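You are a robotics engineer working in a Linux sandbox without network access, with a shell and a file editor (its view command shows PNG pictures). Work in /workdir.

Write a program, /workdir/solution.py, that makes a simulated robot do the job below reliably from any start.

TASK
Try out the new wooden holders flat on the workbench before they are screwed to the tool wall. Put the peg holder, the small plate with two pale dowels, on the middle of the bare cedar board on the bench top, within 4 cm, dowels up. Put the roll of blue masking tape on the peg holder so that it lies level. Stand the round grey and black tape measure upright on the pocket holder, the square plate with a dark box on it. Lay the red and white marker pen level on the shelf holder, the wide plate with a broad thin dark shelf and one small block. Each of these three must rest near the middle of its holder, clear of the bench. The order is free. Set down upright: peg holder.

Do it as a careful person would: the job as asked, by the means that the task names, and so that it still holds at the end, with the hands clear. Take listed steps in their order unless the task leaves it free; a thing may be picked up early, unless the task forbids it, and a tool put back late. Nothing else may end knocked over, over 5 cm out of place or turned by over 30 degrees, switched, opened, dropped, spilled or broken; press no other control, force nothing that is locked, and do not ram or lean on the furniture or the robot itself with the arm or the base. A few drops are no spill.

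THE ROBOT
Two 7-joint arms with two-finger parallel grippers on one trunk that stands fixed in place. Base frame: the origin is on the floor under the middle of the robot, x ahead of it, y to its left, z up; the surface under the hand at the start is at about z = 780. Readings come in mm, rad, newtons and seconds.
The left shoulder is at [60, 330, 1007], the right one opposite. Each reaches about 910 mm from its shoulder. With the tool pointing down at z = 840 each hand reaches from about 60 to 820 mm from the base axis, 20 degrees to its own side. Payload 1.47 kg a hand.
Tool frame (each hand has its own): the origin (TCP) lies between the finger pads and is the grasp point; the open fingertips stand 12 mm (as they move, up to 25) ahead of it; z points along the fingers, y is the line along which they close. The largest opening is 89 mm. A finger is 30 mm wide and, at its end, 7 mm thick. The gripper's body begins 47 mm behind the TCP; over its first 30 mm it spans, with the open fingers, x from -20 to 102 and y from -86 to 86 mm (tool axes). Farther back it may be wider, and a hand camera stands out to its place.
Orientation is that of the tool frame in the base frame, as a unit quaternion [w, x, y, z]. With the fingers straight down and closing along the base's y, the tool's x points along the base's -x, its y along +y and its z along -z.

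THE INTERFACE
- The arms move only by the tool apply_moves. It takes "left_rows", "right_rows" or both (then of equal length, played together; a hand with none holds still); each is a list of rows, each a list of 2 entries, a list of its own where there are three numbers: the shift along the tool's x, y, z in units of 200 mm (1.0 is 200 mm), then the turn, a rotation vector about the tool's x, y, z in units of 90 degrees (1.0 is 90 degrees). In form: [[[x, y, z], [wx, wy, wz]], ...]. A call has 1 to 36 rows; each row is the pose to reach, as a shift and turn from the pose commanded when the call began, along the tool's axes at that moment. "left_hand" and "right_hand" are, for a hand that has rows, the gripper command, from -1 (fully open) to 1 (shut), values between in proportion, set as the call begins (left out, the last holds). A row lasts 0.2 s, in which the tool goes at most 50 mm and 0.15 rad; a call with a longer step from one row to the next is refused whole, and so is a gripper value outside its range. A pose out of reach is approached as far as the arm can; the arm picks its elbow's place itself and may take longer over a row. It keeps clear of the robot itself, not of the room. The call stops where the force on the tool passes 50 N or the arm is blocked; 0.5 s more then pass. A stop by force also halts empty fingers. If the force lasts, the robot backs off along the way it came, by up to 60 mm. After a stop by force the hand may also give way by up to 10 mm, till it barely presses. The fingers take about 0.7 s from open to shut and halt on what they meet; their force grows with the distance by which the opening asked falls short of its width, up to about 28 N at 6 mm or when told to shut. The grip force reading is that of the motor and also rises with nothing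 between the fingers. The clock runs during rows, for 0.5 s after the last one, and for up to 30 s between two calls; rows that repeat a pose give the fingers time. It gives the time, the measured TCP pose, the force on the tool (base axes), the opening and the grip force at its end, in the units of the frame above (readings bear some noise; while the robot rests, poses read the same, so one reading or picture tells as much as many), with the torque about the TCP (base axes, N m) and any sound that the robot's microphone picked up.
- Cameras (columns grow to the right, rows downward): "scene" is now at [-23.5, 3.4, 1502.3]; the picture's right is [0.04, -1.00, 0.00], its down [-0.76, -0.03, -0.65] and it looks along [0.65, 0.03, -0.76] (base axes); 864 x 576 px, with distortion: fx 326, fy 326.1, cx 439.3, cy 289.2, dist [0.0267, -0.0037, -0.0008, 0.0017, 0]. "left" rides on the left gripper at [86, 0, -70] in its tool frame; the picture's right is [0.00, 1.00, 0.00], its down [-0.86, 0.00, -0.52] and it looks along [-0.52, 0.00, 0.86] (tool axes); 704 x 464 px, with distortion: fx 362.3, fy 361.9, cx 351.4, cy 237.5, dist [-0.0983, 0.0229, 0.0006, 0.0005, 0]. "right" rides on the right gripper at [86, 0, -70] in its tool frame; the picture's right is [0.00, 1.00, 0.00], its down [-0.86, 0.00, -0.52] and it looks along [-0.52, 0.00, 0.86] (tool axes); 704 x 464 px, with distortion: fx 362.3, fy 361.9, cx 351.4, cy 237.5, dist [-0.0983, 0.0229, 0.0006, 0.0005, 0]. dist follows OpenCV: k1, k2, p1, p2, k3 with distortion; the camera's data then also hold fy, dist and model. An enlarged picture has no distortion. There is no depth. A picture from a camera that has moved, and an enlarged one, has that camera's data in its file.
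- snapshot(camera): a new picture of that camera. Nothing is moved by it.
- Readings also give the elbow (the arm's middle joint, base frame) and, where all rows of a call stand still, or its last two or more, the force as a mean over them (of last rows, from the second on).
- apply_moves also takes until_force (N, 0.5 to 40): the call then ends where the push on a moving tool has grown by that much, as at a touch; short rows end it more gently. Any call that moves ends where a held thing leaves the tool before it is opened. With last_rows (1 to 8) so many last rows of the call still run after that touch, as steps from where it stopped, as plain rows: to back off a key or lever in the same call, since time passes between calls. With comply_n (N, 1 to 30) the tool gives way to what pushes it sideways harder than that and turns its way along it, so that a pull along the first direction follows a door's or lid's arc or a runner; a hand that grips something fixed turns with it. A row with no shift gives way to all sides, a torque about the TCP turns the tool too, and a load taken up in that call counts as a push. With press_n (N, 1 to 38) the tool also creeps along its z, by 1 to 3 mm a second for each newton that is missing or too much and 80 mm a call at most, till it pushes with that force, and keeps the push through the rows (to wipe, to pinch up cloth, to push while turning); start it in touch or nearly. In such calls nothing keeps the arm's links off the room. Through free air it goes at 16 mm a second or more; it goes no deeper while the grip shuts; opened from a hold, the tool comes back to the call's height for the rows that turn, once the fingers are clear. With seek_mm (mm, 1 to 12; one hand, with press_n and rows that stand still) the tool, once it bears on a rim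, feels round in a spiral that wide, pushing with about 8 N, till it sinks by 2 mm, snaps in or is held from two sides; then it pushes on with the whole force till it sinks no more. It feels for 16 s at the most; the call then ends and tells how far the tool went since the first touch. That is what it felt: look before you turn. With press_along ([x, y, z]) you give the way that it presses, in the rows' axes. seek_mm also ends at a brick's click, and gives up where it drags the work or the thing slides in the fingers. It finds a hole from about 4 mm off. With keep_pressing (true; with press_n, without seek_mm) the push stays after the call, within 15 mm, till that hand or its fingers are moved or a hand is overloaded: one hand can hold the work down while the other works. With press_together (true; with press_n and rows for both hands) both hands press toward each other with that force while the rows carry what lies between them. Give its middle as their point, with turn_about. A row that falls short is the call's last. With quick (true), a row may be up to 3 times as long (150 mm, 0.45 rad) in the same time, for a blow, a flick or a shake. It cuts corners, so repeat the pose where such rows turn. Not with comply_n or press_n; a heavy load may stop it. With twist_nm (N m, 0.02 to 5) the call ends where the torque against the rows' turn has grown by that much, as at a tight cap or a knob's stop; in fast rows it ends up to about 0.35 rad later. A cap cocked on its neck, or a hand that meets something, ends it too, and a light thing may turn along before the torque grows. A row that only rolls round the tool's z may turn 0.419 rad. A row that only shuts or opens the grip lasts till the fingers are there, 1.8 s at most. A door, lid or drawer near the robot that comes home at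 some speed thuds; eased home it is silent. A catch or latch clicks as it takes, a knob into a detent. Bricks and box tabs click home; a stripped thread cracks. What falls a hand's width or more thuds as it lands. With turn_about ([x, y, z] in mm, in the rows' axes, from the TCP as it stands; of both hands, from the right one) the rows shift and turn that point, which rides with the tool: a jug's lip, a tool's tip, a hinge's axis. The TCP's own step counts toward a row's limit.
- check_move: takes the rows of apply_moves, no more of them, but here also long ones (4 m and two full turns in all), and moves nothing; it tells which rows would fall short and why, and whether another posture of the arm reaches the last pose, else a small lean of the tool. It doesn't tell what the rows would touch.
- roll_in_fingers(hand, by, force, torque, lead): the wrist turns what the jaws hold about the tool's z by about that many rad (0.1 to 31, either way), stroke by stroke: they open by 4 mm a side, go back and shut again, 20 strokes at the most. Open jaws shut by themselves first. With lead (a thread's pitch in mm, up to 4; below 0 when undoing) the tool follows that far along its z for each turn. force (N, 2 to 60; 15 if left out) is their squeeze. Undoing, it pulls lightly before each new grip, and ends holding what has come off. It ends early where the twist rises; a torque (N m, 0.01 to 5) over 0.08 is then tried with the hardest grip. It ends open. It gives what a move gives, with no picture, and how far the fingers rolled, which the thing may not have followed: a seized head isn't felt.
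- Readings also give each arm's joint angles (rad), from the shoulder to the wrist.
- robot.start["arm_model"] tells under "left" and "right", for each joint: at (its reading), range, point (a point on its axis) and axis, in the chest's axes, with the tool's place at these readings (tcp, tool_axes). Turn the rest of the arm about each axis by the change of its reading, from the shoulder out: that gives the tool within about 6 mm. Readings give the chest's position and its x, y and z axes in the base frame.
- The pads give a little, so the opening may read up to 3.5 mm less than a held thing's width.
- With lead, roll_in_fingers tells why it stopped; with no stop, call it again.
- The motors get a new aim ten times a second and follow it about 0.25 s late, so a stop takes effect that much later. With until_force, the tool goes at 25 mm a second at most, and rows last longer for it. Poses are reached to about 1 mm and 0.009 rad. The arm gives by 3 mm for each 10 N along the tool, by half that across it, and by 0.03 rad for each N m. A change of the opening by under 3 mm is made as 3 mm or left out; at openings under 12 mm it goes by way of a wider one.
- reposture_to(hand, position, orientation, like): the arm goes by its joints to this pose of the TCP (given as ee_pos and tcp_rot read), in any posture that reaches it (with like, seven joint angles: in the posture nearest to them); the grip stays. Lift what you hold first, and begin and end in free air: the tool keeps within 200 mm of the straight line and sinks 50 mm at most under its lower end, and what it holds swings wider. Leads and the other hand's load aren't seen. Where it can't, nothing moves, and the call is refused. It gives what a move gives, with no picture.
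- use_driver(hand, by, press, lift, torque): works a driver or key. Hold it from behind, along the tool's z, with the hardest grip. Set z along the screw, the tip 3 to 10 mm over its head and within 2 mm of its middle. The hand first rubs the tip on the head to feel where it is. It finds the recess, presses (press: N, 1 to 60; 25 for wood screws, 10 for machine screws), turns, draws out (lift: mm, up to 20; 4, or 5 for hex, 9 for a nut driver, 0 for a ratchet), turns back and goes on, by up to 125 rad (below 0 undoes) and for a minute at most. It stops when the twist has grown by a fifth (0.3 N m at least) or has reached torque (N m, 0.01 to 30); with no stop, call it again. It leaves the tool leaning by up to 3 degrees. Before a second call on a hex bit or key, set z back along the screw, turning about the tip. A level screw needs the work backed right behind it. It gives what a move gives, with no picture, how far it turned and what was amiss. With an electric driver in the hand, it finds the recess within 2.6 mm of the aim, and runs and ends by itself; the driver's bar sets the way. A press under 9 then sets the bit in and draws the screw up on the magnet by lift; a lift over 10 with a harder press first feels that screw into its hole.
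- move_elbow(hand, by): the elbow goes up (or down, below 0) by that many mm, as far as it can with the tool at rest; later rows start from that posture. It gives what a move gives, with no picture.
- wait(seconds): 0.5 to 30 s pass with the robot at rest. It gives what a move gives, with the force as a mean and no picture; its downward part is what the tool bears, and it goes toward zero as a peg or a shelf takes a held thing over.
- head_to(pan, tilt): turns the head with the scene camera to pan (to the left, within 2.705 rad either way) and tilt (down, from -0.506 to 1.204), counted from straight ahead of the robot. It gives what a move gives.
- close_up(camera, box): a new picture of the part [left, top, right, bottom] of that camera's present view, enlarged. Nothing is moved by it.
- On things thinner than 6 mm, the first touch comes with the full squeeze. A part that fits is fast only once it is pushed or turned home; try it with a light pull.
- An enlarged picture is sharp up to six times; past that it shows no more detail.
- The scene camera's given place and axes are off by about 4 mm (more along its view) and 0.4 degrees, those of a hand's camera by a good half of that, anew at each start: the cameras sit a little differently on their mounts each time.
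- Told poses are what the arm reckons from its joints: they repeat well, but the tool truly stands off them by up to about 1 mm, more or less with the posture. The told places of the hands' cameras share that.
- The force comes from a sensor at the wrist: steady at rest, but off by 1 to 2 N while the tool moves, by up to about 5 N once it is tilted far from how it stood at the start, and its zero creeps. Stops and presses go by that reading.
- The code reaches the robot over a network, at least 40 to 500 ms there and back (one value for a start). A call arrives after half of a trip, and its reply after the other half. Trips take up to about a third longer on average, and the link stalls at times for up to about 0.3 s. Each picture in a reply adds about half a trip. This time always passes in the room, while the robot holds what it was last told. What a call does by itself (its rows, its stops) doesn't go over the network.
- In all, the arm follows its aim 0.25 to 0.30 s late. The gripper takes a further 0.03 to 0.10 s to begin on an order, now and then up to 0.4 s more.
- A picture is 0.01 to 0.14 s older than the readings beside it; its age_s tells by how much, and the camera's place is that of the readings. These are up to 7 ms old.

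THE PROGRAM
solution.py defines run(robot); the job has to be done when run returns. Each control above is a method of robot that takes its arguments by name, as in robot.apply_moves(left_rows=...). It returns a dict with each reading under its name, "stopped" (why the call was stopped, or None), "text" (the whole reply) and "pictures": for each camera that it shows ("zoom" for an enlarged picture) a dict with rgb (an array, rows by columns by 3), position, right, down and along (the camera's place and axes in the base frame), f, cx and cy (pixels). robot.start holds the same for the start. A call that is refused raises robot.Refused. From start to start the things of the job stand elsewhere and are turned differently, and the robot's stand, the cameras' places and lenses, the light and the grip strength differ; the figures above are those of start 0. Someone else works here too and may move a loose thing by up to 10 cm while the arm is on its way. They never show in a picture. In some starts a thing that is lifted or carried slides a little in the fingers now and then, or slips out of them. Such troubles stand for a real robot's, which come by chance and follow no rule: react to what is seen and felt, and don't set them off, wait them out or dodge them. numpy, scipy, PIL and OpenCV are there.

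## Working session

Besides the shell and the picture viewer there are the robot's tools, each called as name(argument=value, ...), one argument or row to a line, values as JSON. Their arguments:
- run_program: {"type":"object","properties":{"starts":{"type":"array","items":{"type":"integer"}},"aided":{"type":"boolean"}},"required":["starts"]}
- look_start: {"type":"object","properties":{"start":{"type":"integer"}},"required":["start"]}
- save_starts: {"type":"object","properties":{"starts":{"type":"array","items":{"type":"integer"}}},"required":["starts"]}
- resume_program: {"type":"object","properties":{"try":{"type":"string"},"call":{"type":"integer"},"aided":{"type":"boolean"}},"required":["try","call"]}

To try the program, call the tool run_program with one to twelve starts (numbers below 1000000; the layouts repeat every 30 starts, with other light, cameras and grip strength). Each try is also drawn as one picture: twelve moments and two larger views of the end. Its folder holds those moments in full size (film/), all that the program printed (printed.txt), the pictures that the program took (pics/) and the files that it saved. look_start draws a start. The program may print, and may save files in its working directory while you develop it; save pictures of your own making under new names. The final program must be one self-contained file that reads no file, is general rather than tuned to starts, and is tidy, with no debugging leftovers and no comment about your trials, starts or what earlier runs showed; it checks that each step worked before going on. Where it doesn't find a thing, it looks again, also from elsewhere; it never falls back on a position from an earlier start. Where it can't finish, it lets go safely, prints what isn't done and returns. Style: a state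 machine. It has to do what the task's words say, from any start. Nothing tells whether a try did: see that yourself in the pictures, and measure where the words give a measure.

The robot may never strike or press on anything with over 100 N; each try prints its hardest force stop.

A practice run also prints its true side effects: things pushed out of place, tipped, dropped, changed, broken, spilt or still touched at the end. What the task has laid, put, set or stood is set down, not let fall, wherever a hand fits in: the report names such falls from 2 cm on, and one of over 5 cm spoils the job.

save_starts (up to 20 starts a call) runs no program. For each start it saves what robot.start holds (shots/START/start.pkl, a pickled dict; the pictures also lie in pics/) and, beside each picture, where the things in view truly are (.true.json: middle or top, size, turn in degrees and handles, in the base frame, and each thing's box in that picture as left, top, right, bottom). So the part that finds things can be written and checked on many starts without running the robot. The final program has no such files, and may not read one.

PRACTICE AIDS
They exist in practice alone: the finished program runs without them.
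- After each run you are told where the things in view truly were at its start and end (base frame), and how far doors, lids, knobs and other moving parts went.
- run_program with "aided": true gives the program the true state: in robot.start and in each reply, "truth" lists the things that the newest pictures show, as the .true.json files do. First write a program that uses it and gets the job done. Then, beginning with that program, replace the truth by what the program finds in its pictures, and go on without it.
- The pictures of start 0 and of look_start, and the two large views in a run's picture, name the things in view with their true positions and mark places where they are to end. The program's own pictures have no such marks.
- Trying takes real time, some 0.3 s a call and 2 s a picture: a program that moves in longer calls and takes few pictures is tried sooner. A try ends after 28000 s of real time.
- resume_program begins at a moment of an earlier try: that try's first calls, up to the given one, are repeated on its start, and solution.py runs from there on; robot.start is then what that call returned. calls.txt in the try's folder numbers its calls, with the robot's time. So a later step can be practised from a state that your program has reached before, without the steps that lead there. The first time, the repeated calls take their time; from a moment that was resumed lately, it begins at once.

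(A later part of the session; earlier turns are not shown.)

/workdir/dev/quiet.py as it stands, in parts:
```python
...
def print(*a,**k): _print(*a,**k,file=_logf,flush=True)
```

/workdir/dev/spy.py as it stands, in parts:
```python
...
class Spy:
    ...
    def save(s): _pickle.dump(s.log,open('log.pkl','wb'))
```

View /tmp/surv0.png

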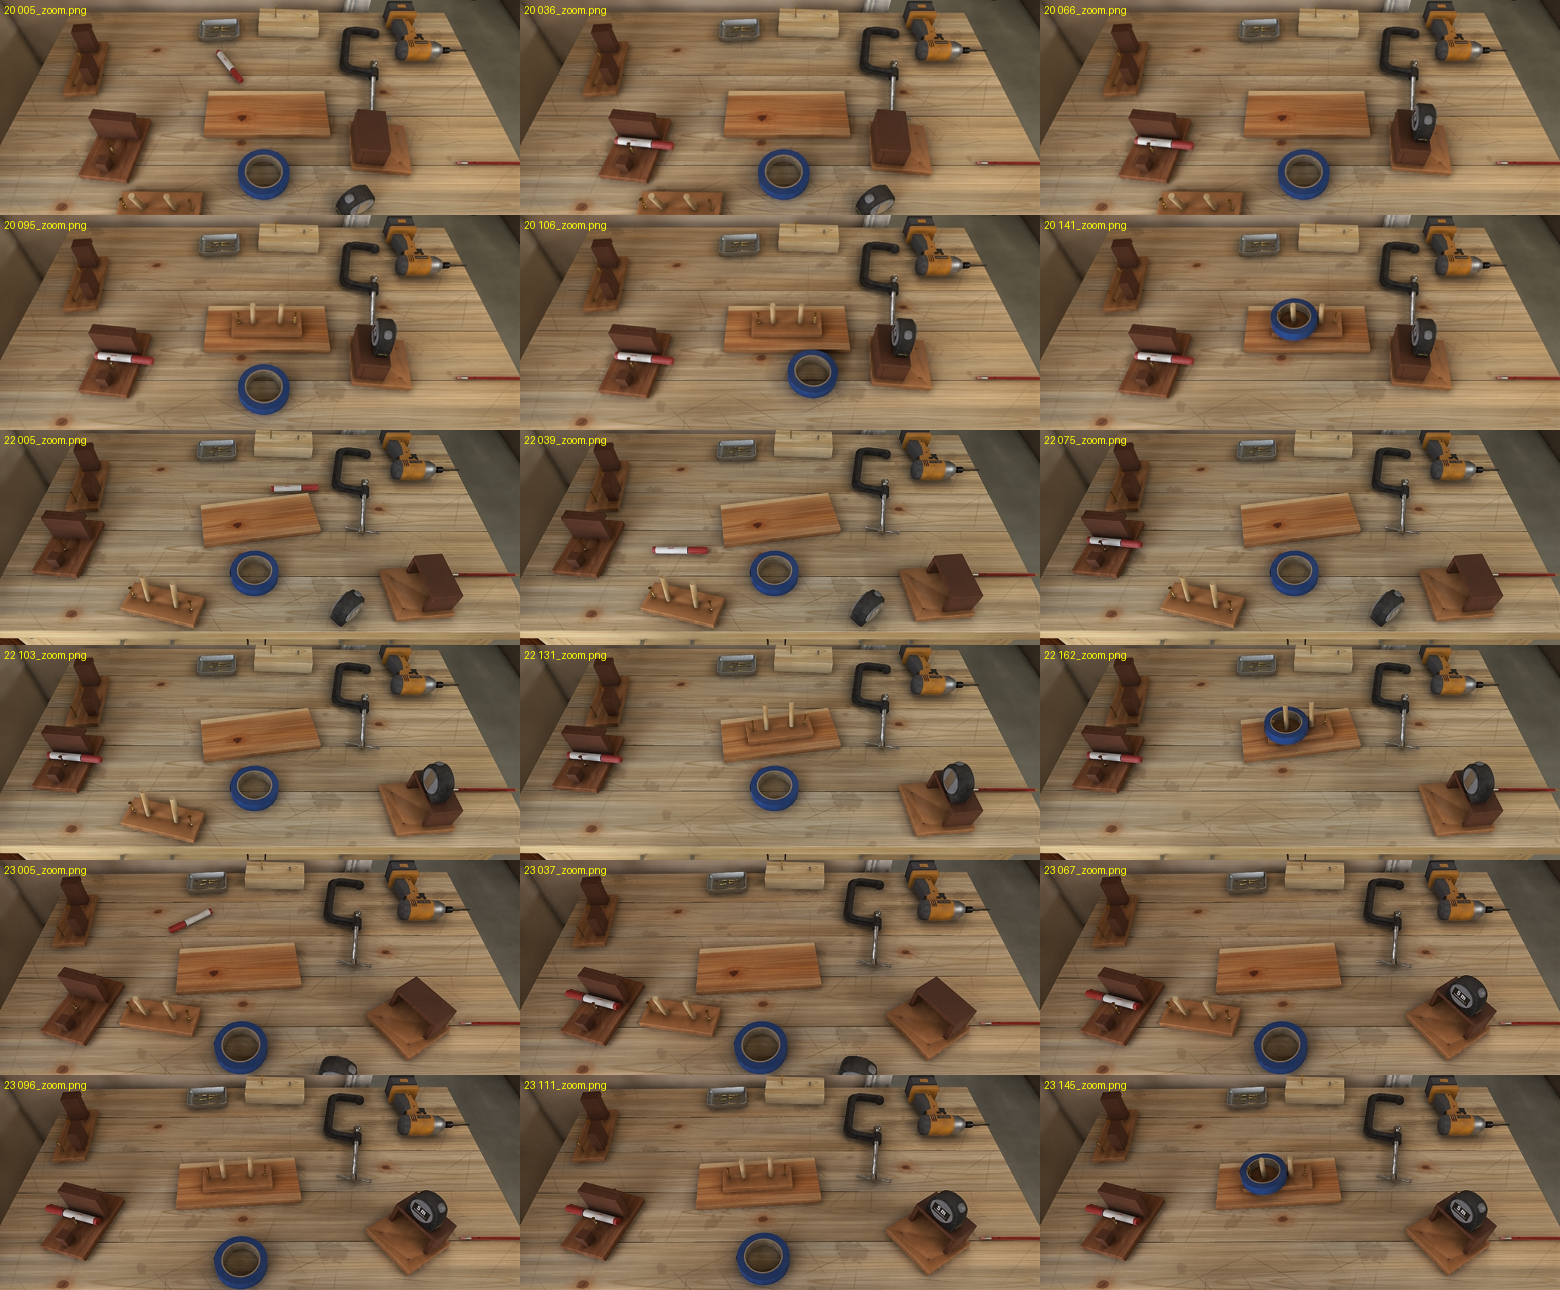

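View /tmp/surv1.png

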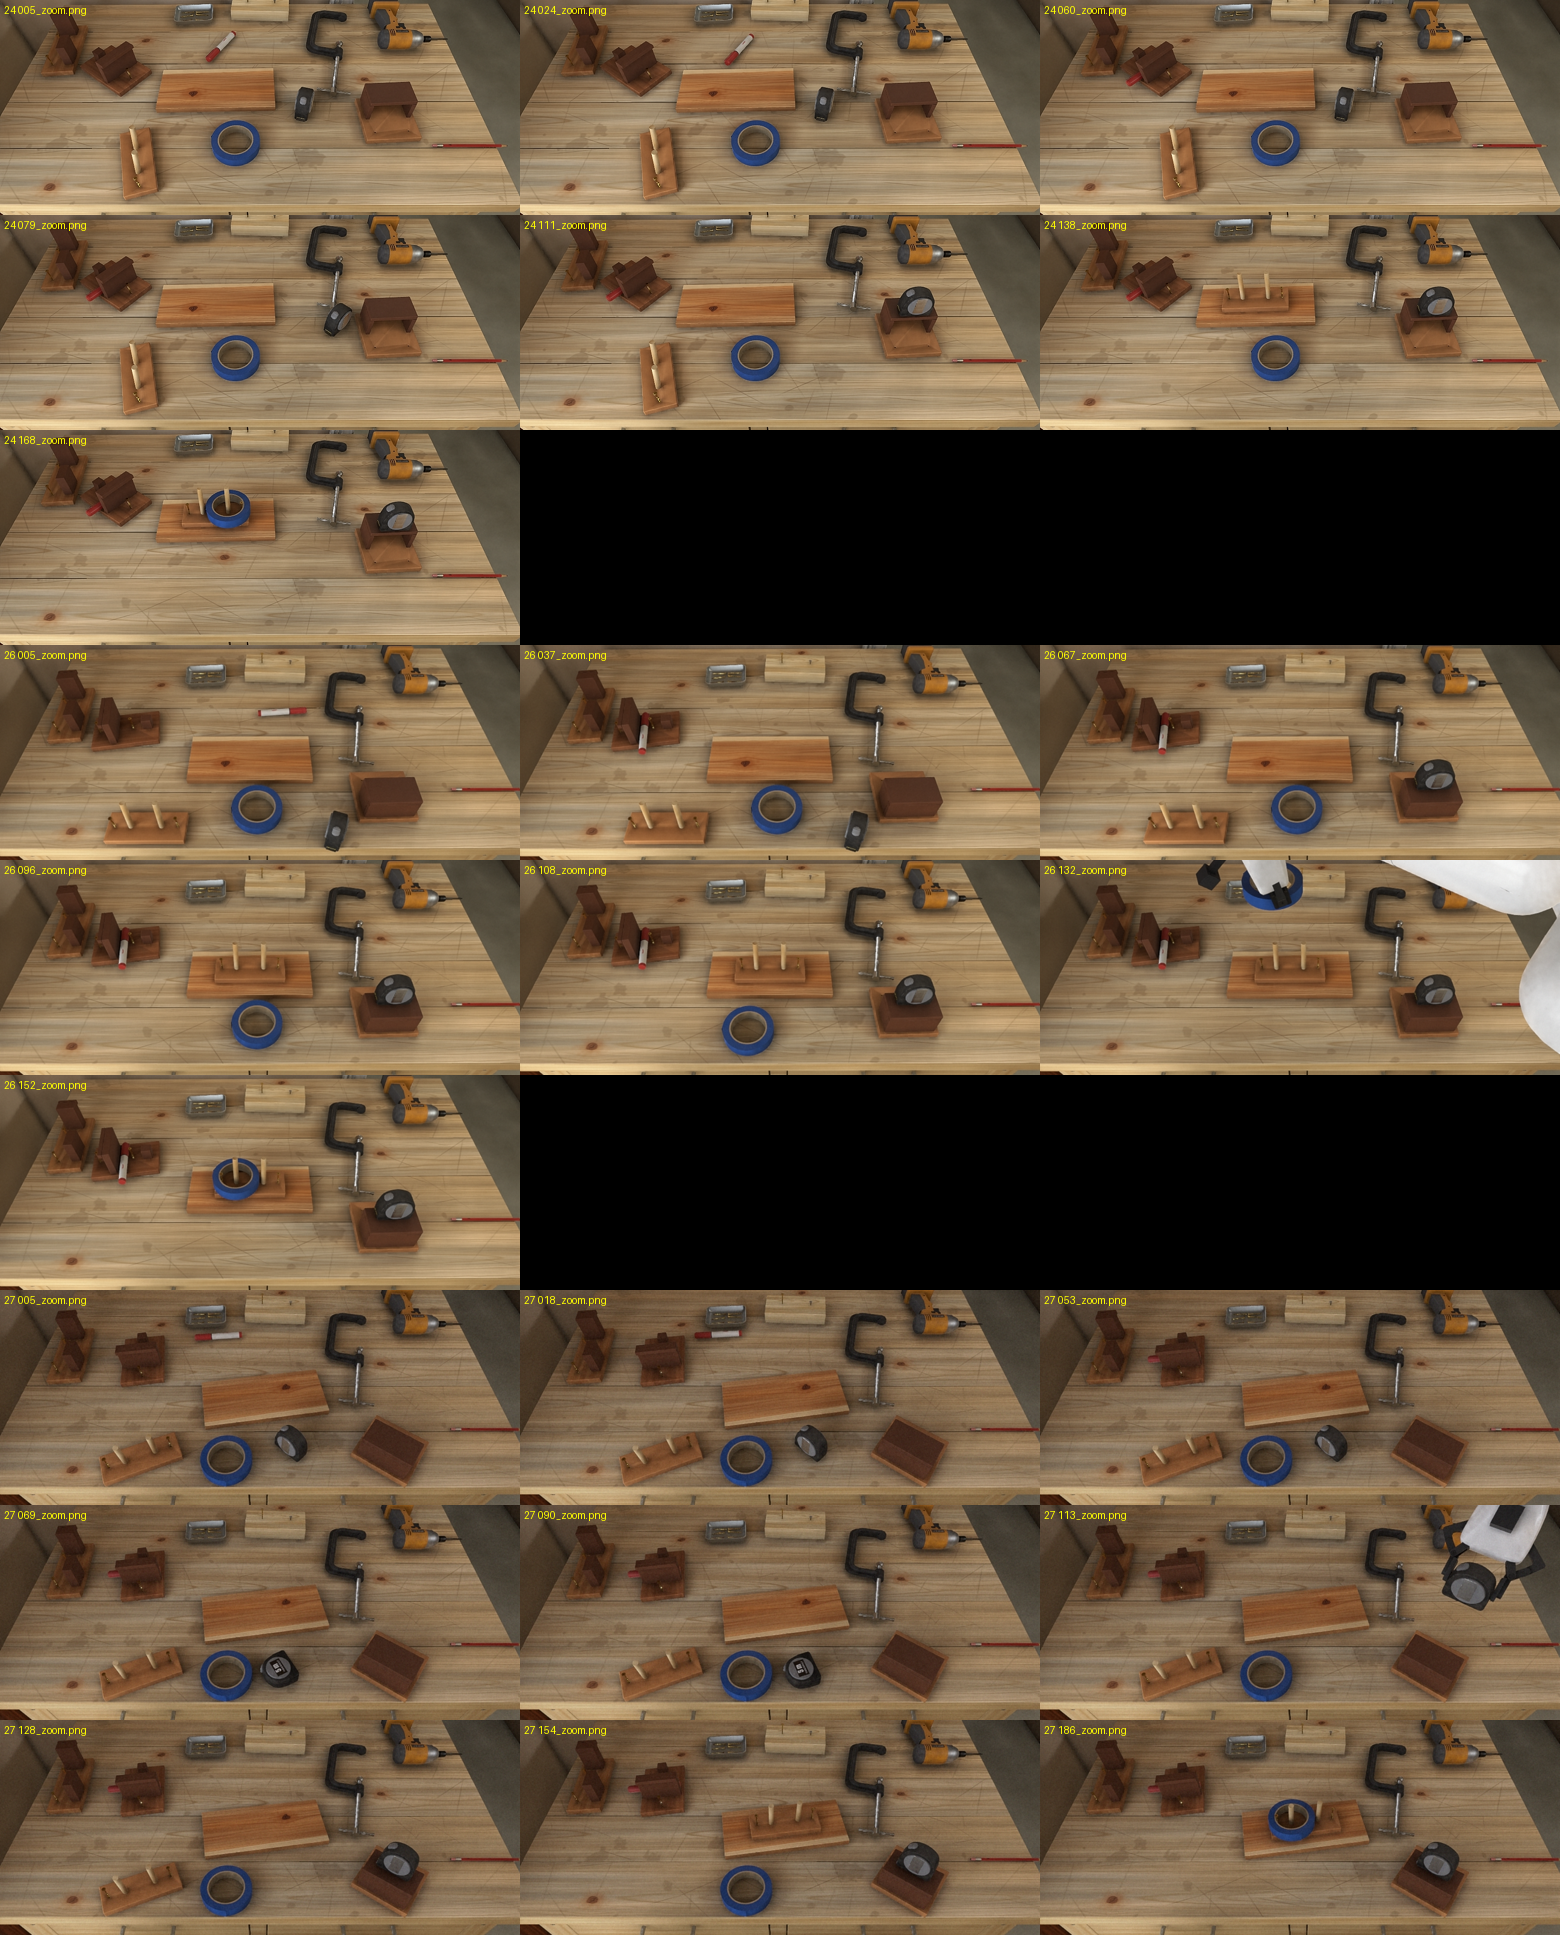

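```bash
cd /workdir && sed -n '/def park/,/^    def [a-z_]*(/p;/def set_gap/,/^$/p' solution.py | head -50; echo; echo 23; sed -n 76,92p runs/021_start23/calls.txt; ls runs/021_start23/pics | grep png | sed -n 95,113p | tr '\n' ' '; echo; echo 24; sed -n 5,21p runs/021_start24/calls.txt; sed -n 48,66p runs/021_start24/calls.txt;  ls runs/021_start24/pics | grep png | sed -n '8,27p;62,82p' | tr '\n' ' '; echo; echo 27; sed -n 42,76p runs/021_start27/calls.txt; ls runs/021_start27/pics | grep png | sed -n 54,94p | tr '\n' ' '
```

```text
    def parked_points(self):
        """Points along the whole arm as it waits."""
        return np.vstack([self.shoulder, self.links(self.PARKED[0]), self.pose(self.PARKED[0])[:3, 3]])


# ---------------------------------------------------------------------------
# Planning: where to take a thing, where to set it down, and the way between
# ---------------------------------------------------------------------------

HOLDER_OF = {"marker pen": "shelf holder", "tape measure": "pocket holder",
             "peg holder": "cedar board", "masking tape": "peg holder"}
FINGERS_DOWN = turn(x=180)
HOVER = 110.0          # how far back the hand stands to look at its work
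TRANSIT = 965.0        # lowest point of an empty hand that changes its posture
HEADROOM = 45.0        # under a carried thing, which may slide down in the fingers
RING_ENTRY = 42.0      # the roll comes down this far from the peg holder's middle, round a dowel and its screw
RING_REST = 32.0       # and is then slid in to here, where its bore meets that screw
# A load that has slid this far in the fingers is set down and taken anew.
MOST_SLIDE = {"marker pen": 7, "tape measure": 22, "peg holder": 20, "masking tape": 8}
# How high over its holder's origin each thing rests, and how far from the middle it may.
SEATS = {"marker pen": (PLATE + 9, 34), "tape measure": (BOX_TOP + 33.5, 30),
         "peg holder": (PLATE, 30), "masking tape": (PLATE + 12.3, 42)}
# Attitudes in which a fallen thing may be laid down when it can't be stood up in one go.
LYING = {"tape measure": [turn(x=90), turn(x=-90), turn(y=102), turn(y=-102)],
         "peg holder": [turn(x=-108), turn(x=118)]}


def standing(name, attitude, x, y, floor):
    """The pose in which the thing, turned to this attitude, stands with its middle over (x, y)."""
    shape = SHAPES[name]
    middle = carry(attitude, shape.centre)
    return shift(x - middle[0], y - middle[1], floor - carry(attitude, shape.points)[:, 2].min()) @ attitude


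class Bench:
    """What is known of the things on the bench."""

    def __init__(self, poses=(), clutter=np.zeros((0, 3))):
    def set_gap(self, hand, gap):
        still = [[[0, 0, 0], [0, 0, 0]]] * 3
        self.call("apply_moves", **{hand + "_rows": still, hand + "_hand": 1 - 2 * gap / 89})

    def park(self, *hands):
        """Takes the hands out of the scene camera's view."""
        for hand in hands:
            if np.abs(self.posture(hand) - Arm.PARKED[0]).max() > 0.2:
                self.reposture(hand, Arm.PARKED[0])


# ---------------------------------------------------------------------------

23
76 145.7 s reposture_to
77 145.8 s close_up
78 150.4 s reposture_to
79 151.8 s apply_moves
80 153.0 s apply_moves
81 153.1 s snapshot
82 157.1 s apply_moves
83 157.2 s snapshot
84 159.8 s apply_moves
85 159.9 s snapshot
86 161.9 s apply_moves
87 163.6 s apply_moves
88 164.8 s apply_moves
89 167.4 s reposture_to
90 167.4 s close_up
91 171.7 s reposture_to
92 173.7 s apply_moves

24
5 34.6 s reposture_to
6 36.7 s apply_moves
7 39.1 s apply_moves
8 39.6 s snapshot
9 44.2 s apply_moves
10 44.8 s snapshot
11 47.8 s apply_moves
12 48.3 s snapshot
13 50.9 s apply_moves
14 53.0 s apply_moves
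15 53.4 s snapshot
16 54.9 s apply_moves
17 56.7 s apply_moves
18 59.5 s reposture_to
19 59.9 s close_up
20 65.0 s reposture_to
21 68.0 s apply_moves
48 131.6 s reposture_to
49 133.6 s apply_moves
50 135.2 s apply_moves
51 135.8 s snapshot
52 140.3 s apply_moves
53 140.8 s snapshot
54 144.2 s apply_moves
55 144.7 s snapshot
56 147.7 s apply_moves
57 149.9 s apply_moves
58 150.3 s snapshot
59 153.3 s apply_moves
60 154.7 s apply_moves
61 158.1 s reposture_to
62 158.6 s close_up
63 166.9 s reposture_to
64 169.2 s apply_moves
65 169.7 s snapshot
66 203.0 s reposture_to
019_left.png 024_zoom.png 028_left.png 033_left.png 036_left.png 038_left.png 042_left.png 045_left.png 049_left.png 052_left.png 057_left.png 060_zoom.png 065_right.png 068_right.png 070_right.png 074_right.png 079_zoom.png 083_right.png 088_right.png 090_right.png 
27
42 100.7 s close_up
43 104.9 s reposture_to
44 106.2 s apply_moves
45 107.4 s apply_moves
46 107.5 s snapshot
47 111.3 s apply_moves
48 111.5 s snapshot
49 114.7 s apply_moves
50 114.8 s snapshot
51 117.5 s apply_moves
52 119.7 s apply_moves
53 120.9 s apply_moves
54 123.2 s reposture_to
55 123.2 s close_up
56 152.7 s reposture_to
57 154.4 s apply_moves
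58 154.5 s snapshot
59 187.8 s reposture_to
60 191.2 s reposture_to
61 192.9 s apply_moves
62 194.3 s apply_moves
63 194.4 s snapshot
64 199.0 s apply_moves
65 199.1 s snapshot
66 202.4 s apply_moves
67 202.4 s snapshot
68 204.5 s apply_moves
69 206.5 s apply_moves
70 207.6 s apply_moves
71 210.9 s reposture_to
72 211.0 s close_up
73 241.3 s reposture_to
74 242.5 s apply_moves
75 242.6 s snapshot
76 275.8 s reposture_to
171_left.png 174_left.png 178_left.png 182_left.png 186_zoom.png 
```

```bash
cd /workdir && sed -n '/    def reposture/,/^$/p;/    def glide/,/^$/p;/    def follow/,/^$/p' solution.py; python3 - <<'E'
from PIL import Image, ImageDraw
import glob,os
def pick(s,lo,hi):
    return [(s,f) for f in sorted(glob.glob(f'runs/021_start{s}/pics/*.png')) if lo<=int(os.path.basename(f)[:3])<=hi and 'zoom' not in f]
fs=pick(23,103,116)+pick(24,14,29)+pick(24,70,84)+pick(27,60,95)
W,H=390,257
M=Image.new('RGB',(4*W,H*((len(fs)+3)//4)))
for i,(s,f) in enumerate(fs):
    im=Image.open(f).convert('RGB').resize((W,H)); ImageDraw.Draw(im).text((4,4),f'{s} {os.path.basename(f)}',fill=(255,255,0)); M.paste(im,(W*(i%4),H*(i//4)))
M.save('/tmp/slips.png'); print(len(fs))
E
```

```text
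    def follow(self, q, paths):
        """Postures along paths of poses as the robot takes them, and whether each path can be followed."""
        postures, good = [], np.ones(len(q), bool)
        for goals in paths.transpose(1, 0, 2, 3):
            before = q
            for _ in range(3):
                q, miss = self.step(q, goals)
            good &= (miss < 3) & (np.abs(q - before).max(1) < 0.9)
            good &= ((q > self.low + self.LIMIT_MARGIN) & (q < self.high - self.LIMIT_MARGIN)).all(1)
            postures.append(q)
        return np.stack(postures, 1), good

    def follow(self, hand, poses, mm=25.0, force=None):
        """Goes through the poses at mm a row, till a touch of that force if given. Tells whether it got there."""
        steps = evenly([self.tool(hand), *poses], mm, 6.0)
        guard = {} if force is None else {"until_force": force}
        for first in range(0, len(steps), self.ROWS_A_CALL):
            chunk = steps[first:first + self.ROWS_A_CALL]
            if self.call("apply_moves", **{hand + "_rows": self.rows(hand, chunk)}, **guard)["stopped"]:
                return False
            if distance(self.tool(hand), chunk[-1]) > 10 or angle_between(self.tool(hand), chunk[-1]) > 3:
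                return False
        return True

    def glide(self, hand, goal, mm=25.0, force=None):
        return self.follow(hand, [goal], mm, force)

    def reposture(self, hand, posture, splits=2):
        """Takes the empty hand, high over the bench, to this posture, by halves if need be. Tells whether it did."""
        self.rise(hand)
        arm = self.arms[hand]
        pose = arm.pose(posture)
        x, y, z, w = Rotation.from_matrix(pose[:3, :3]).as_quat().tolist()
        reply = self.call("reposture_to", hand=hand, position=pose[:3, 3].tolist(), orientation=[w, x, y, z],
                          like=posture.tolist())
        if reply["stopped"] == "refused":
            halfway = (self.posture(hand) + posture) / 2
            upward = line(arm.pose(halfway), transit_pose(arm, arm.pose(halfway)), 4)
            halfway = arm.follow(halfway[None], upward[None])[0][0, -1]
            return splits > 0 and all(self.reposture(hand, each, splits - 1) for each in (halfway, posture))
        return distance(self.tool(hand), pose) < 15

16
```

View /tmp/slips.png

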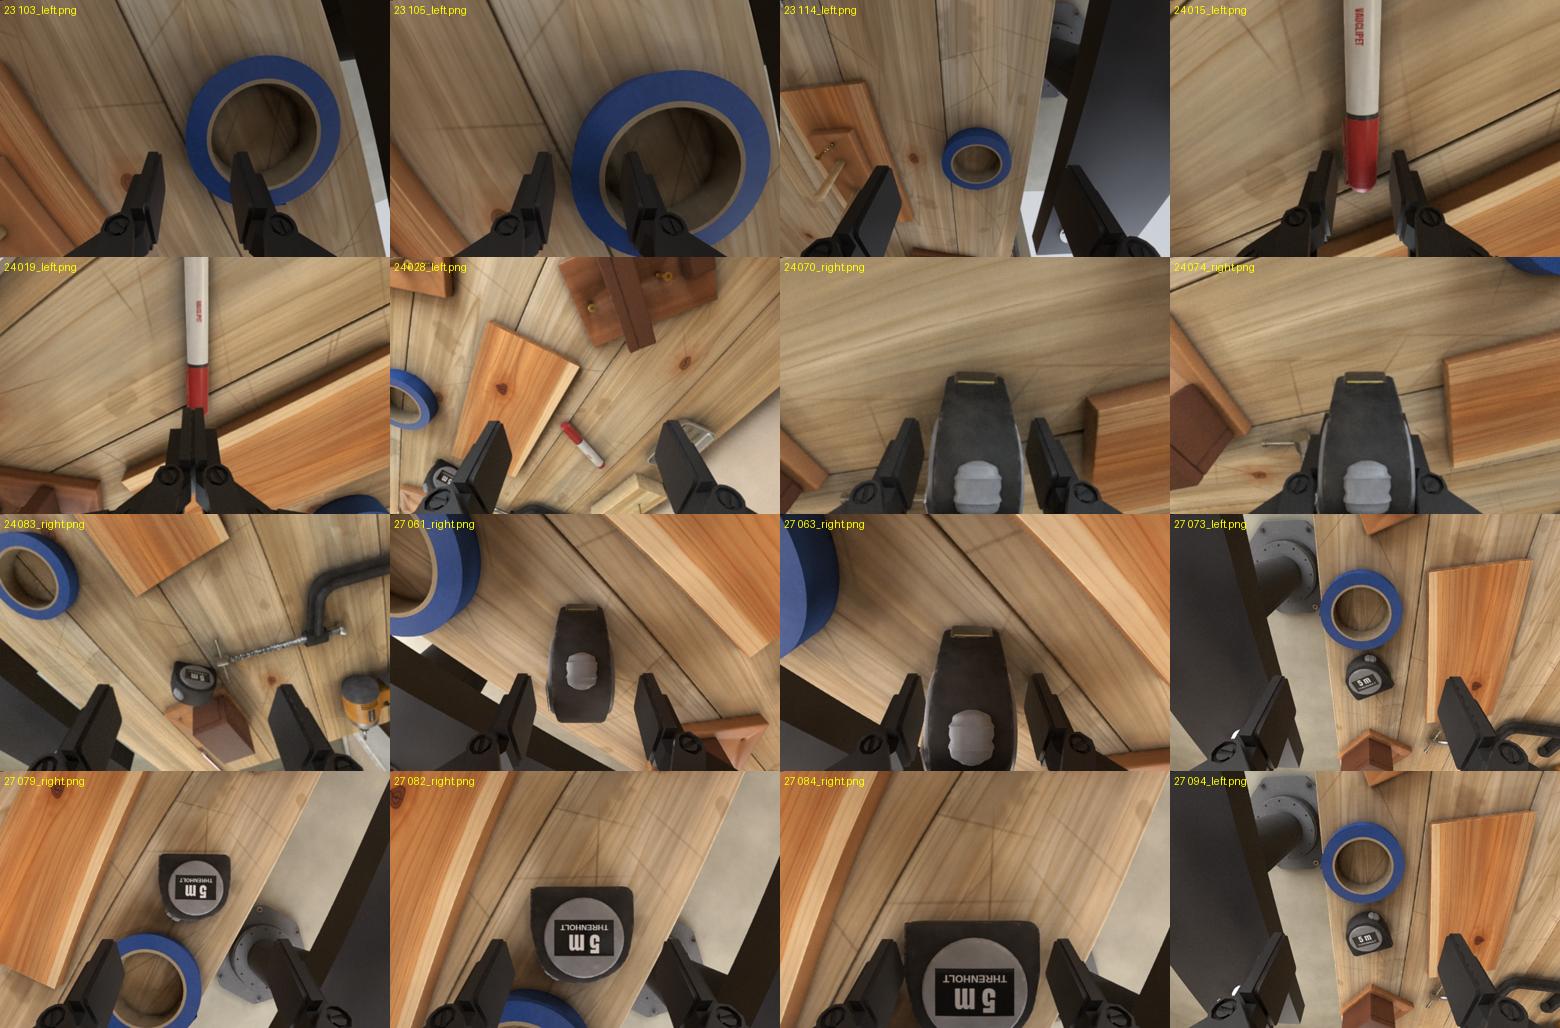

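```bash
cd /workdir && grep -nE "open\(|pickle|imread|imwrite|truth|print\(|time\.sleep|TODO|debug|start [0-9]" solution.py; python3 -m pyflakes solution.py; cmp solution.py runs/021_start29/solution.py && echo "same file as tried"
for d in runs/020_*; do echo -n "${d#runs/020_}: "; awk '{c=$4; printf "%s", (c=="apply_moves"?"m":c=="snapshot"?"s":c=="close_up"?" | ":c=="reposture_to"?"R":"h")} END{print ""}' $d/calls.txt; done
```

```text
1847:                print(f"Not done: the {name} is not on the {holder}; {why}.")
same file as tried
start120: hRR | RmmsmsmsmmsmsmmsmsmmmsmR | RmmsmsmsmmsmsmmsmsmmmsR | RmmsmsmsmmsmsmmsmsmmmsR | RmmsmsmsmmsmsmmsmmmsmmmsmR | 
start121: hRR | RmmsmsmsmmsmsmmsmsmmmsmR | RmmsmsmsmmsmsmmsmsmmmsR | RmmsmsmsmmsmsmmsmsmmmsR | RmmsmsmsmmmR | RmsRmmsmsmsmmsmsmmsmmmsmmmsmR | 
start65: hRR | RmmsmsmsmmsmsmmsmsmmmsmR | RmsRmmsmsmsmmsmsmmsmsmmmsmR | RmmsmsmsmmsmsmmsmsmsmmsmsmmmsR | RmmsmsmsmmsmsmmsmsmmmsR | RmmsmsmsmmsmsmmsmmmsmmmsmR | 
start68: hRR | RmmsmsmsmmsmsmmsmsmmmsmR | RmmsmsmsmmsmsmmsmsmmmsR | RmmsmsmsmmsmsmmsmsmmmsR | RmmsmsmsmmsmsmmsmmmsmmmsmR | 
start72: hRR | RmmsmsmsmmsmsmmsmsmmmsmR | RmsRRmmsmsmsmmsmsmmsmsmmmsmR | RmmsmsmsmmsmsmmsmsmmmsR | RmmsmsmsmmsmsmmsmsmmmsR | RmmsmsmsmmsmsmmsmmmsmmmsmR | 
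start74: hRR | RmmsmsmsmmsmsmmsmsmmmsmR | RmsRmmsmsmsmmsmsmmsmsmmmsmR | RmmsmsmsmmsmsmmsmsmmmsR | RmmsmsmsmmsmsmmsmsmmmsR | RmmsmsmsmmsmmR | RmsRRmmsmsmmR | RmsRmmsmsmsmmsmsmmsmmmsmmmsmR | 
start75: hRR | RmmsmsmmR | RmsRmmsmsmsmmsmsmmsmsmmmsmR | RmsRmmsmsmsmmsmsmmsmsmmmsmR | RmmsmsmsmmsmsmmsmsmmmsR | RmmsmsmsmmsmsmmsmsmmmsR | RmmsmsmsmmsmsmmsmmmsmmmsmR | 
start77: hRR | RmmsmsmsmmsmsmmsmsmmmsmR | RmmsmsmsmmsmsmmsmsmmmsR | RmmsmsmsmmsmsmmsmsmmmsR | RmmsmsmsmmsmsmmsmmmsmmmsmR | 
start78: hRR | RmmsmsmsmmmR | RmsRmmsmsmsmmsmsmmsmsmmmsmR | RmmsmsmsmmsmsmmsmsmmmsR | RmmsmsmsmmsmsmmsmsmmmsR | RmmsmsmsmmsmsmmsmmmsmmmsmR | 
start79: hRR | RmmsmsmsmmsmsmmsmsmmmsmR | RmmsmsmsmmsmsmmsmsmmmsR | RmmsmsmsmmsmsmmsmsmmmsR | RmmsmsmmR | RmsRmmsmsmsmmsmsmmsmmmsmmmsmR | 
python3.13: No module named pyflakes
```

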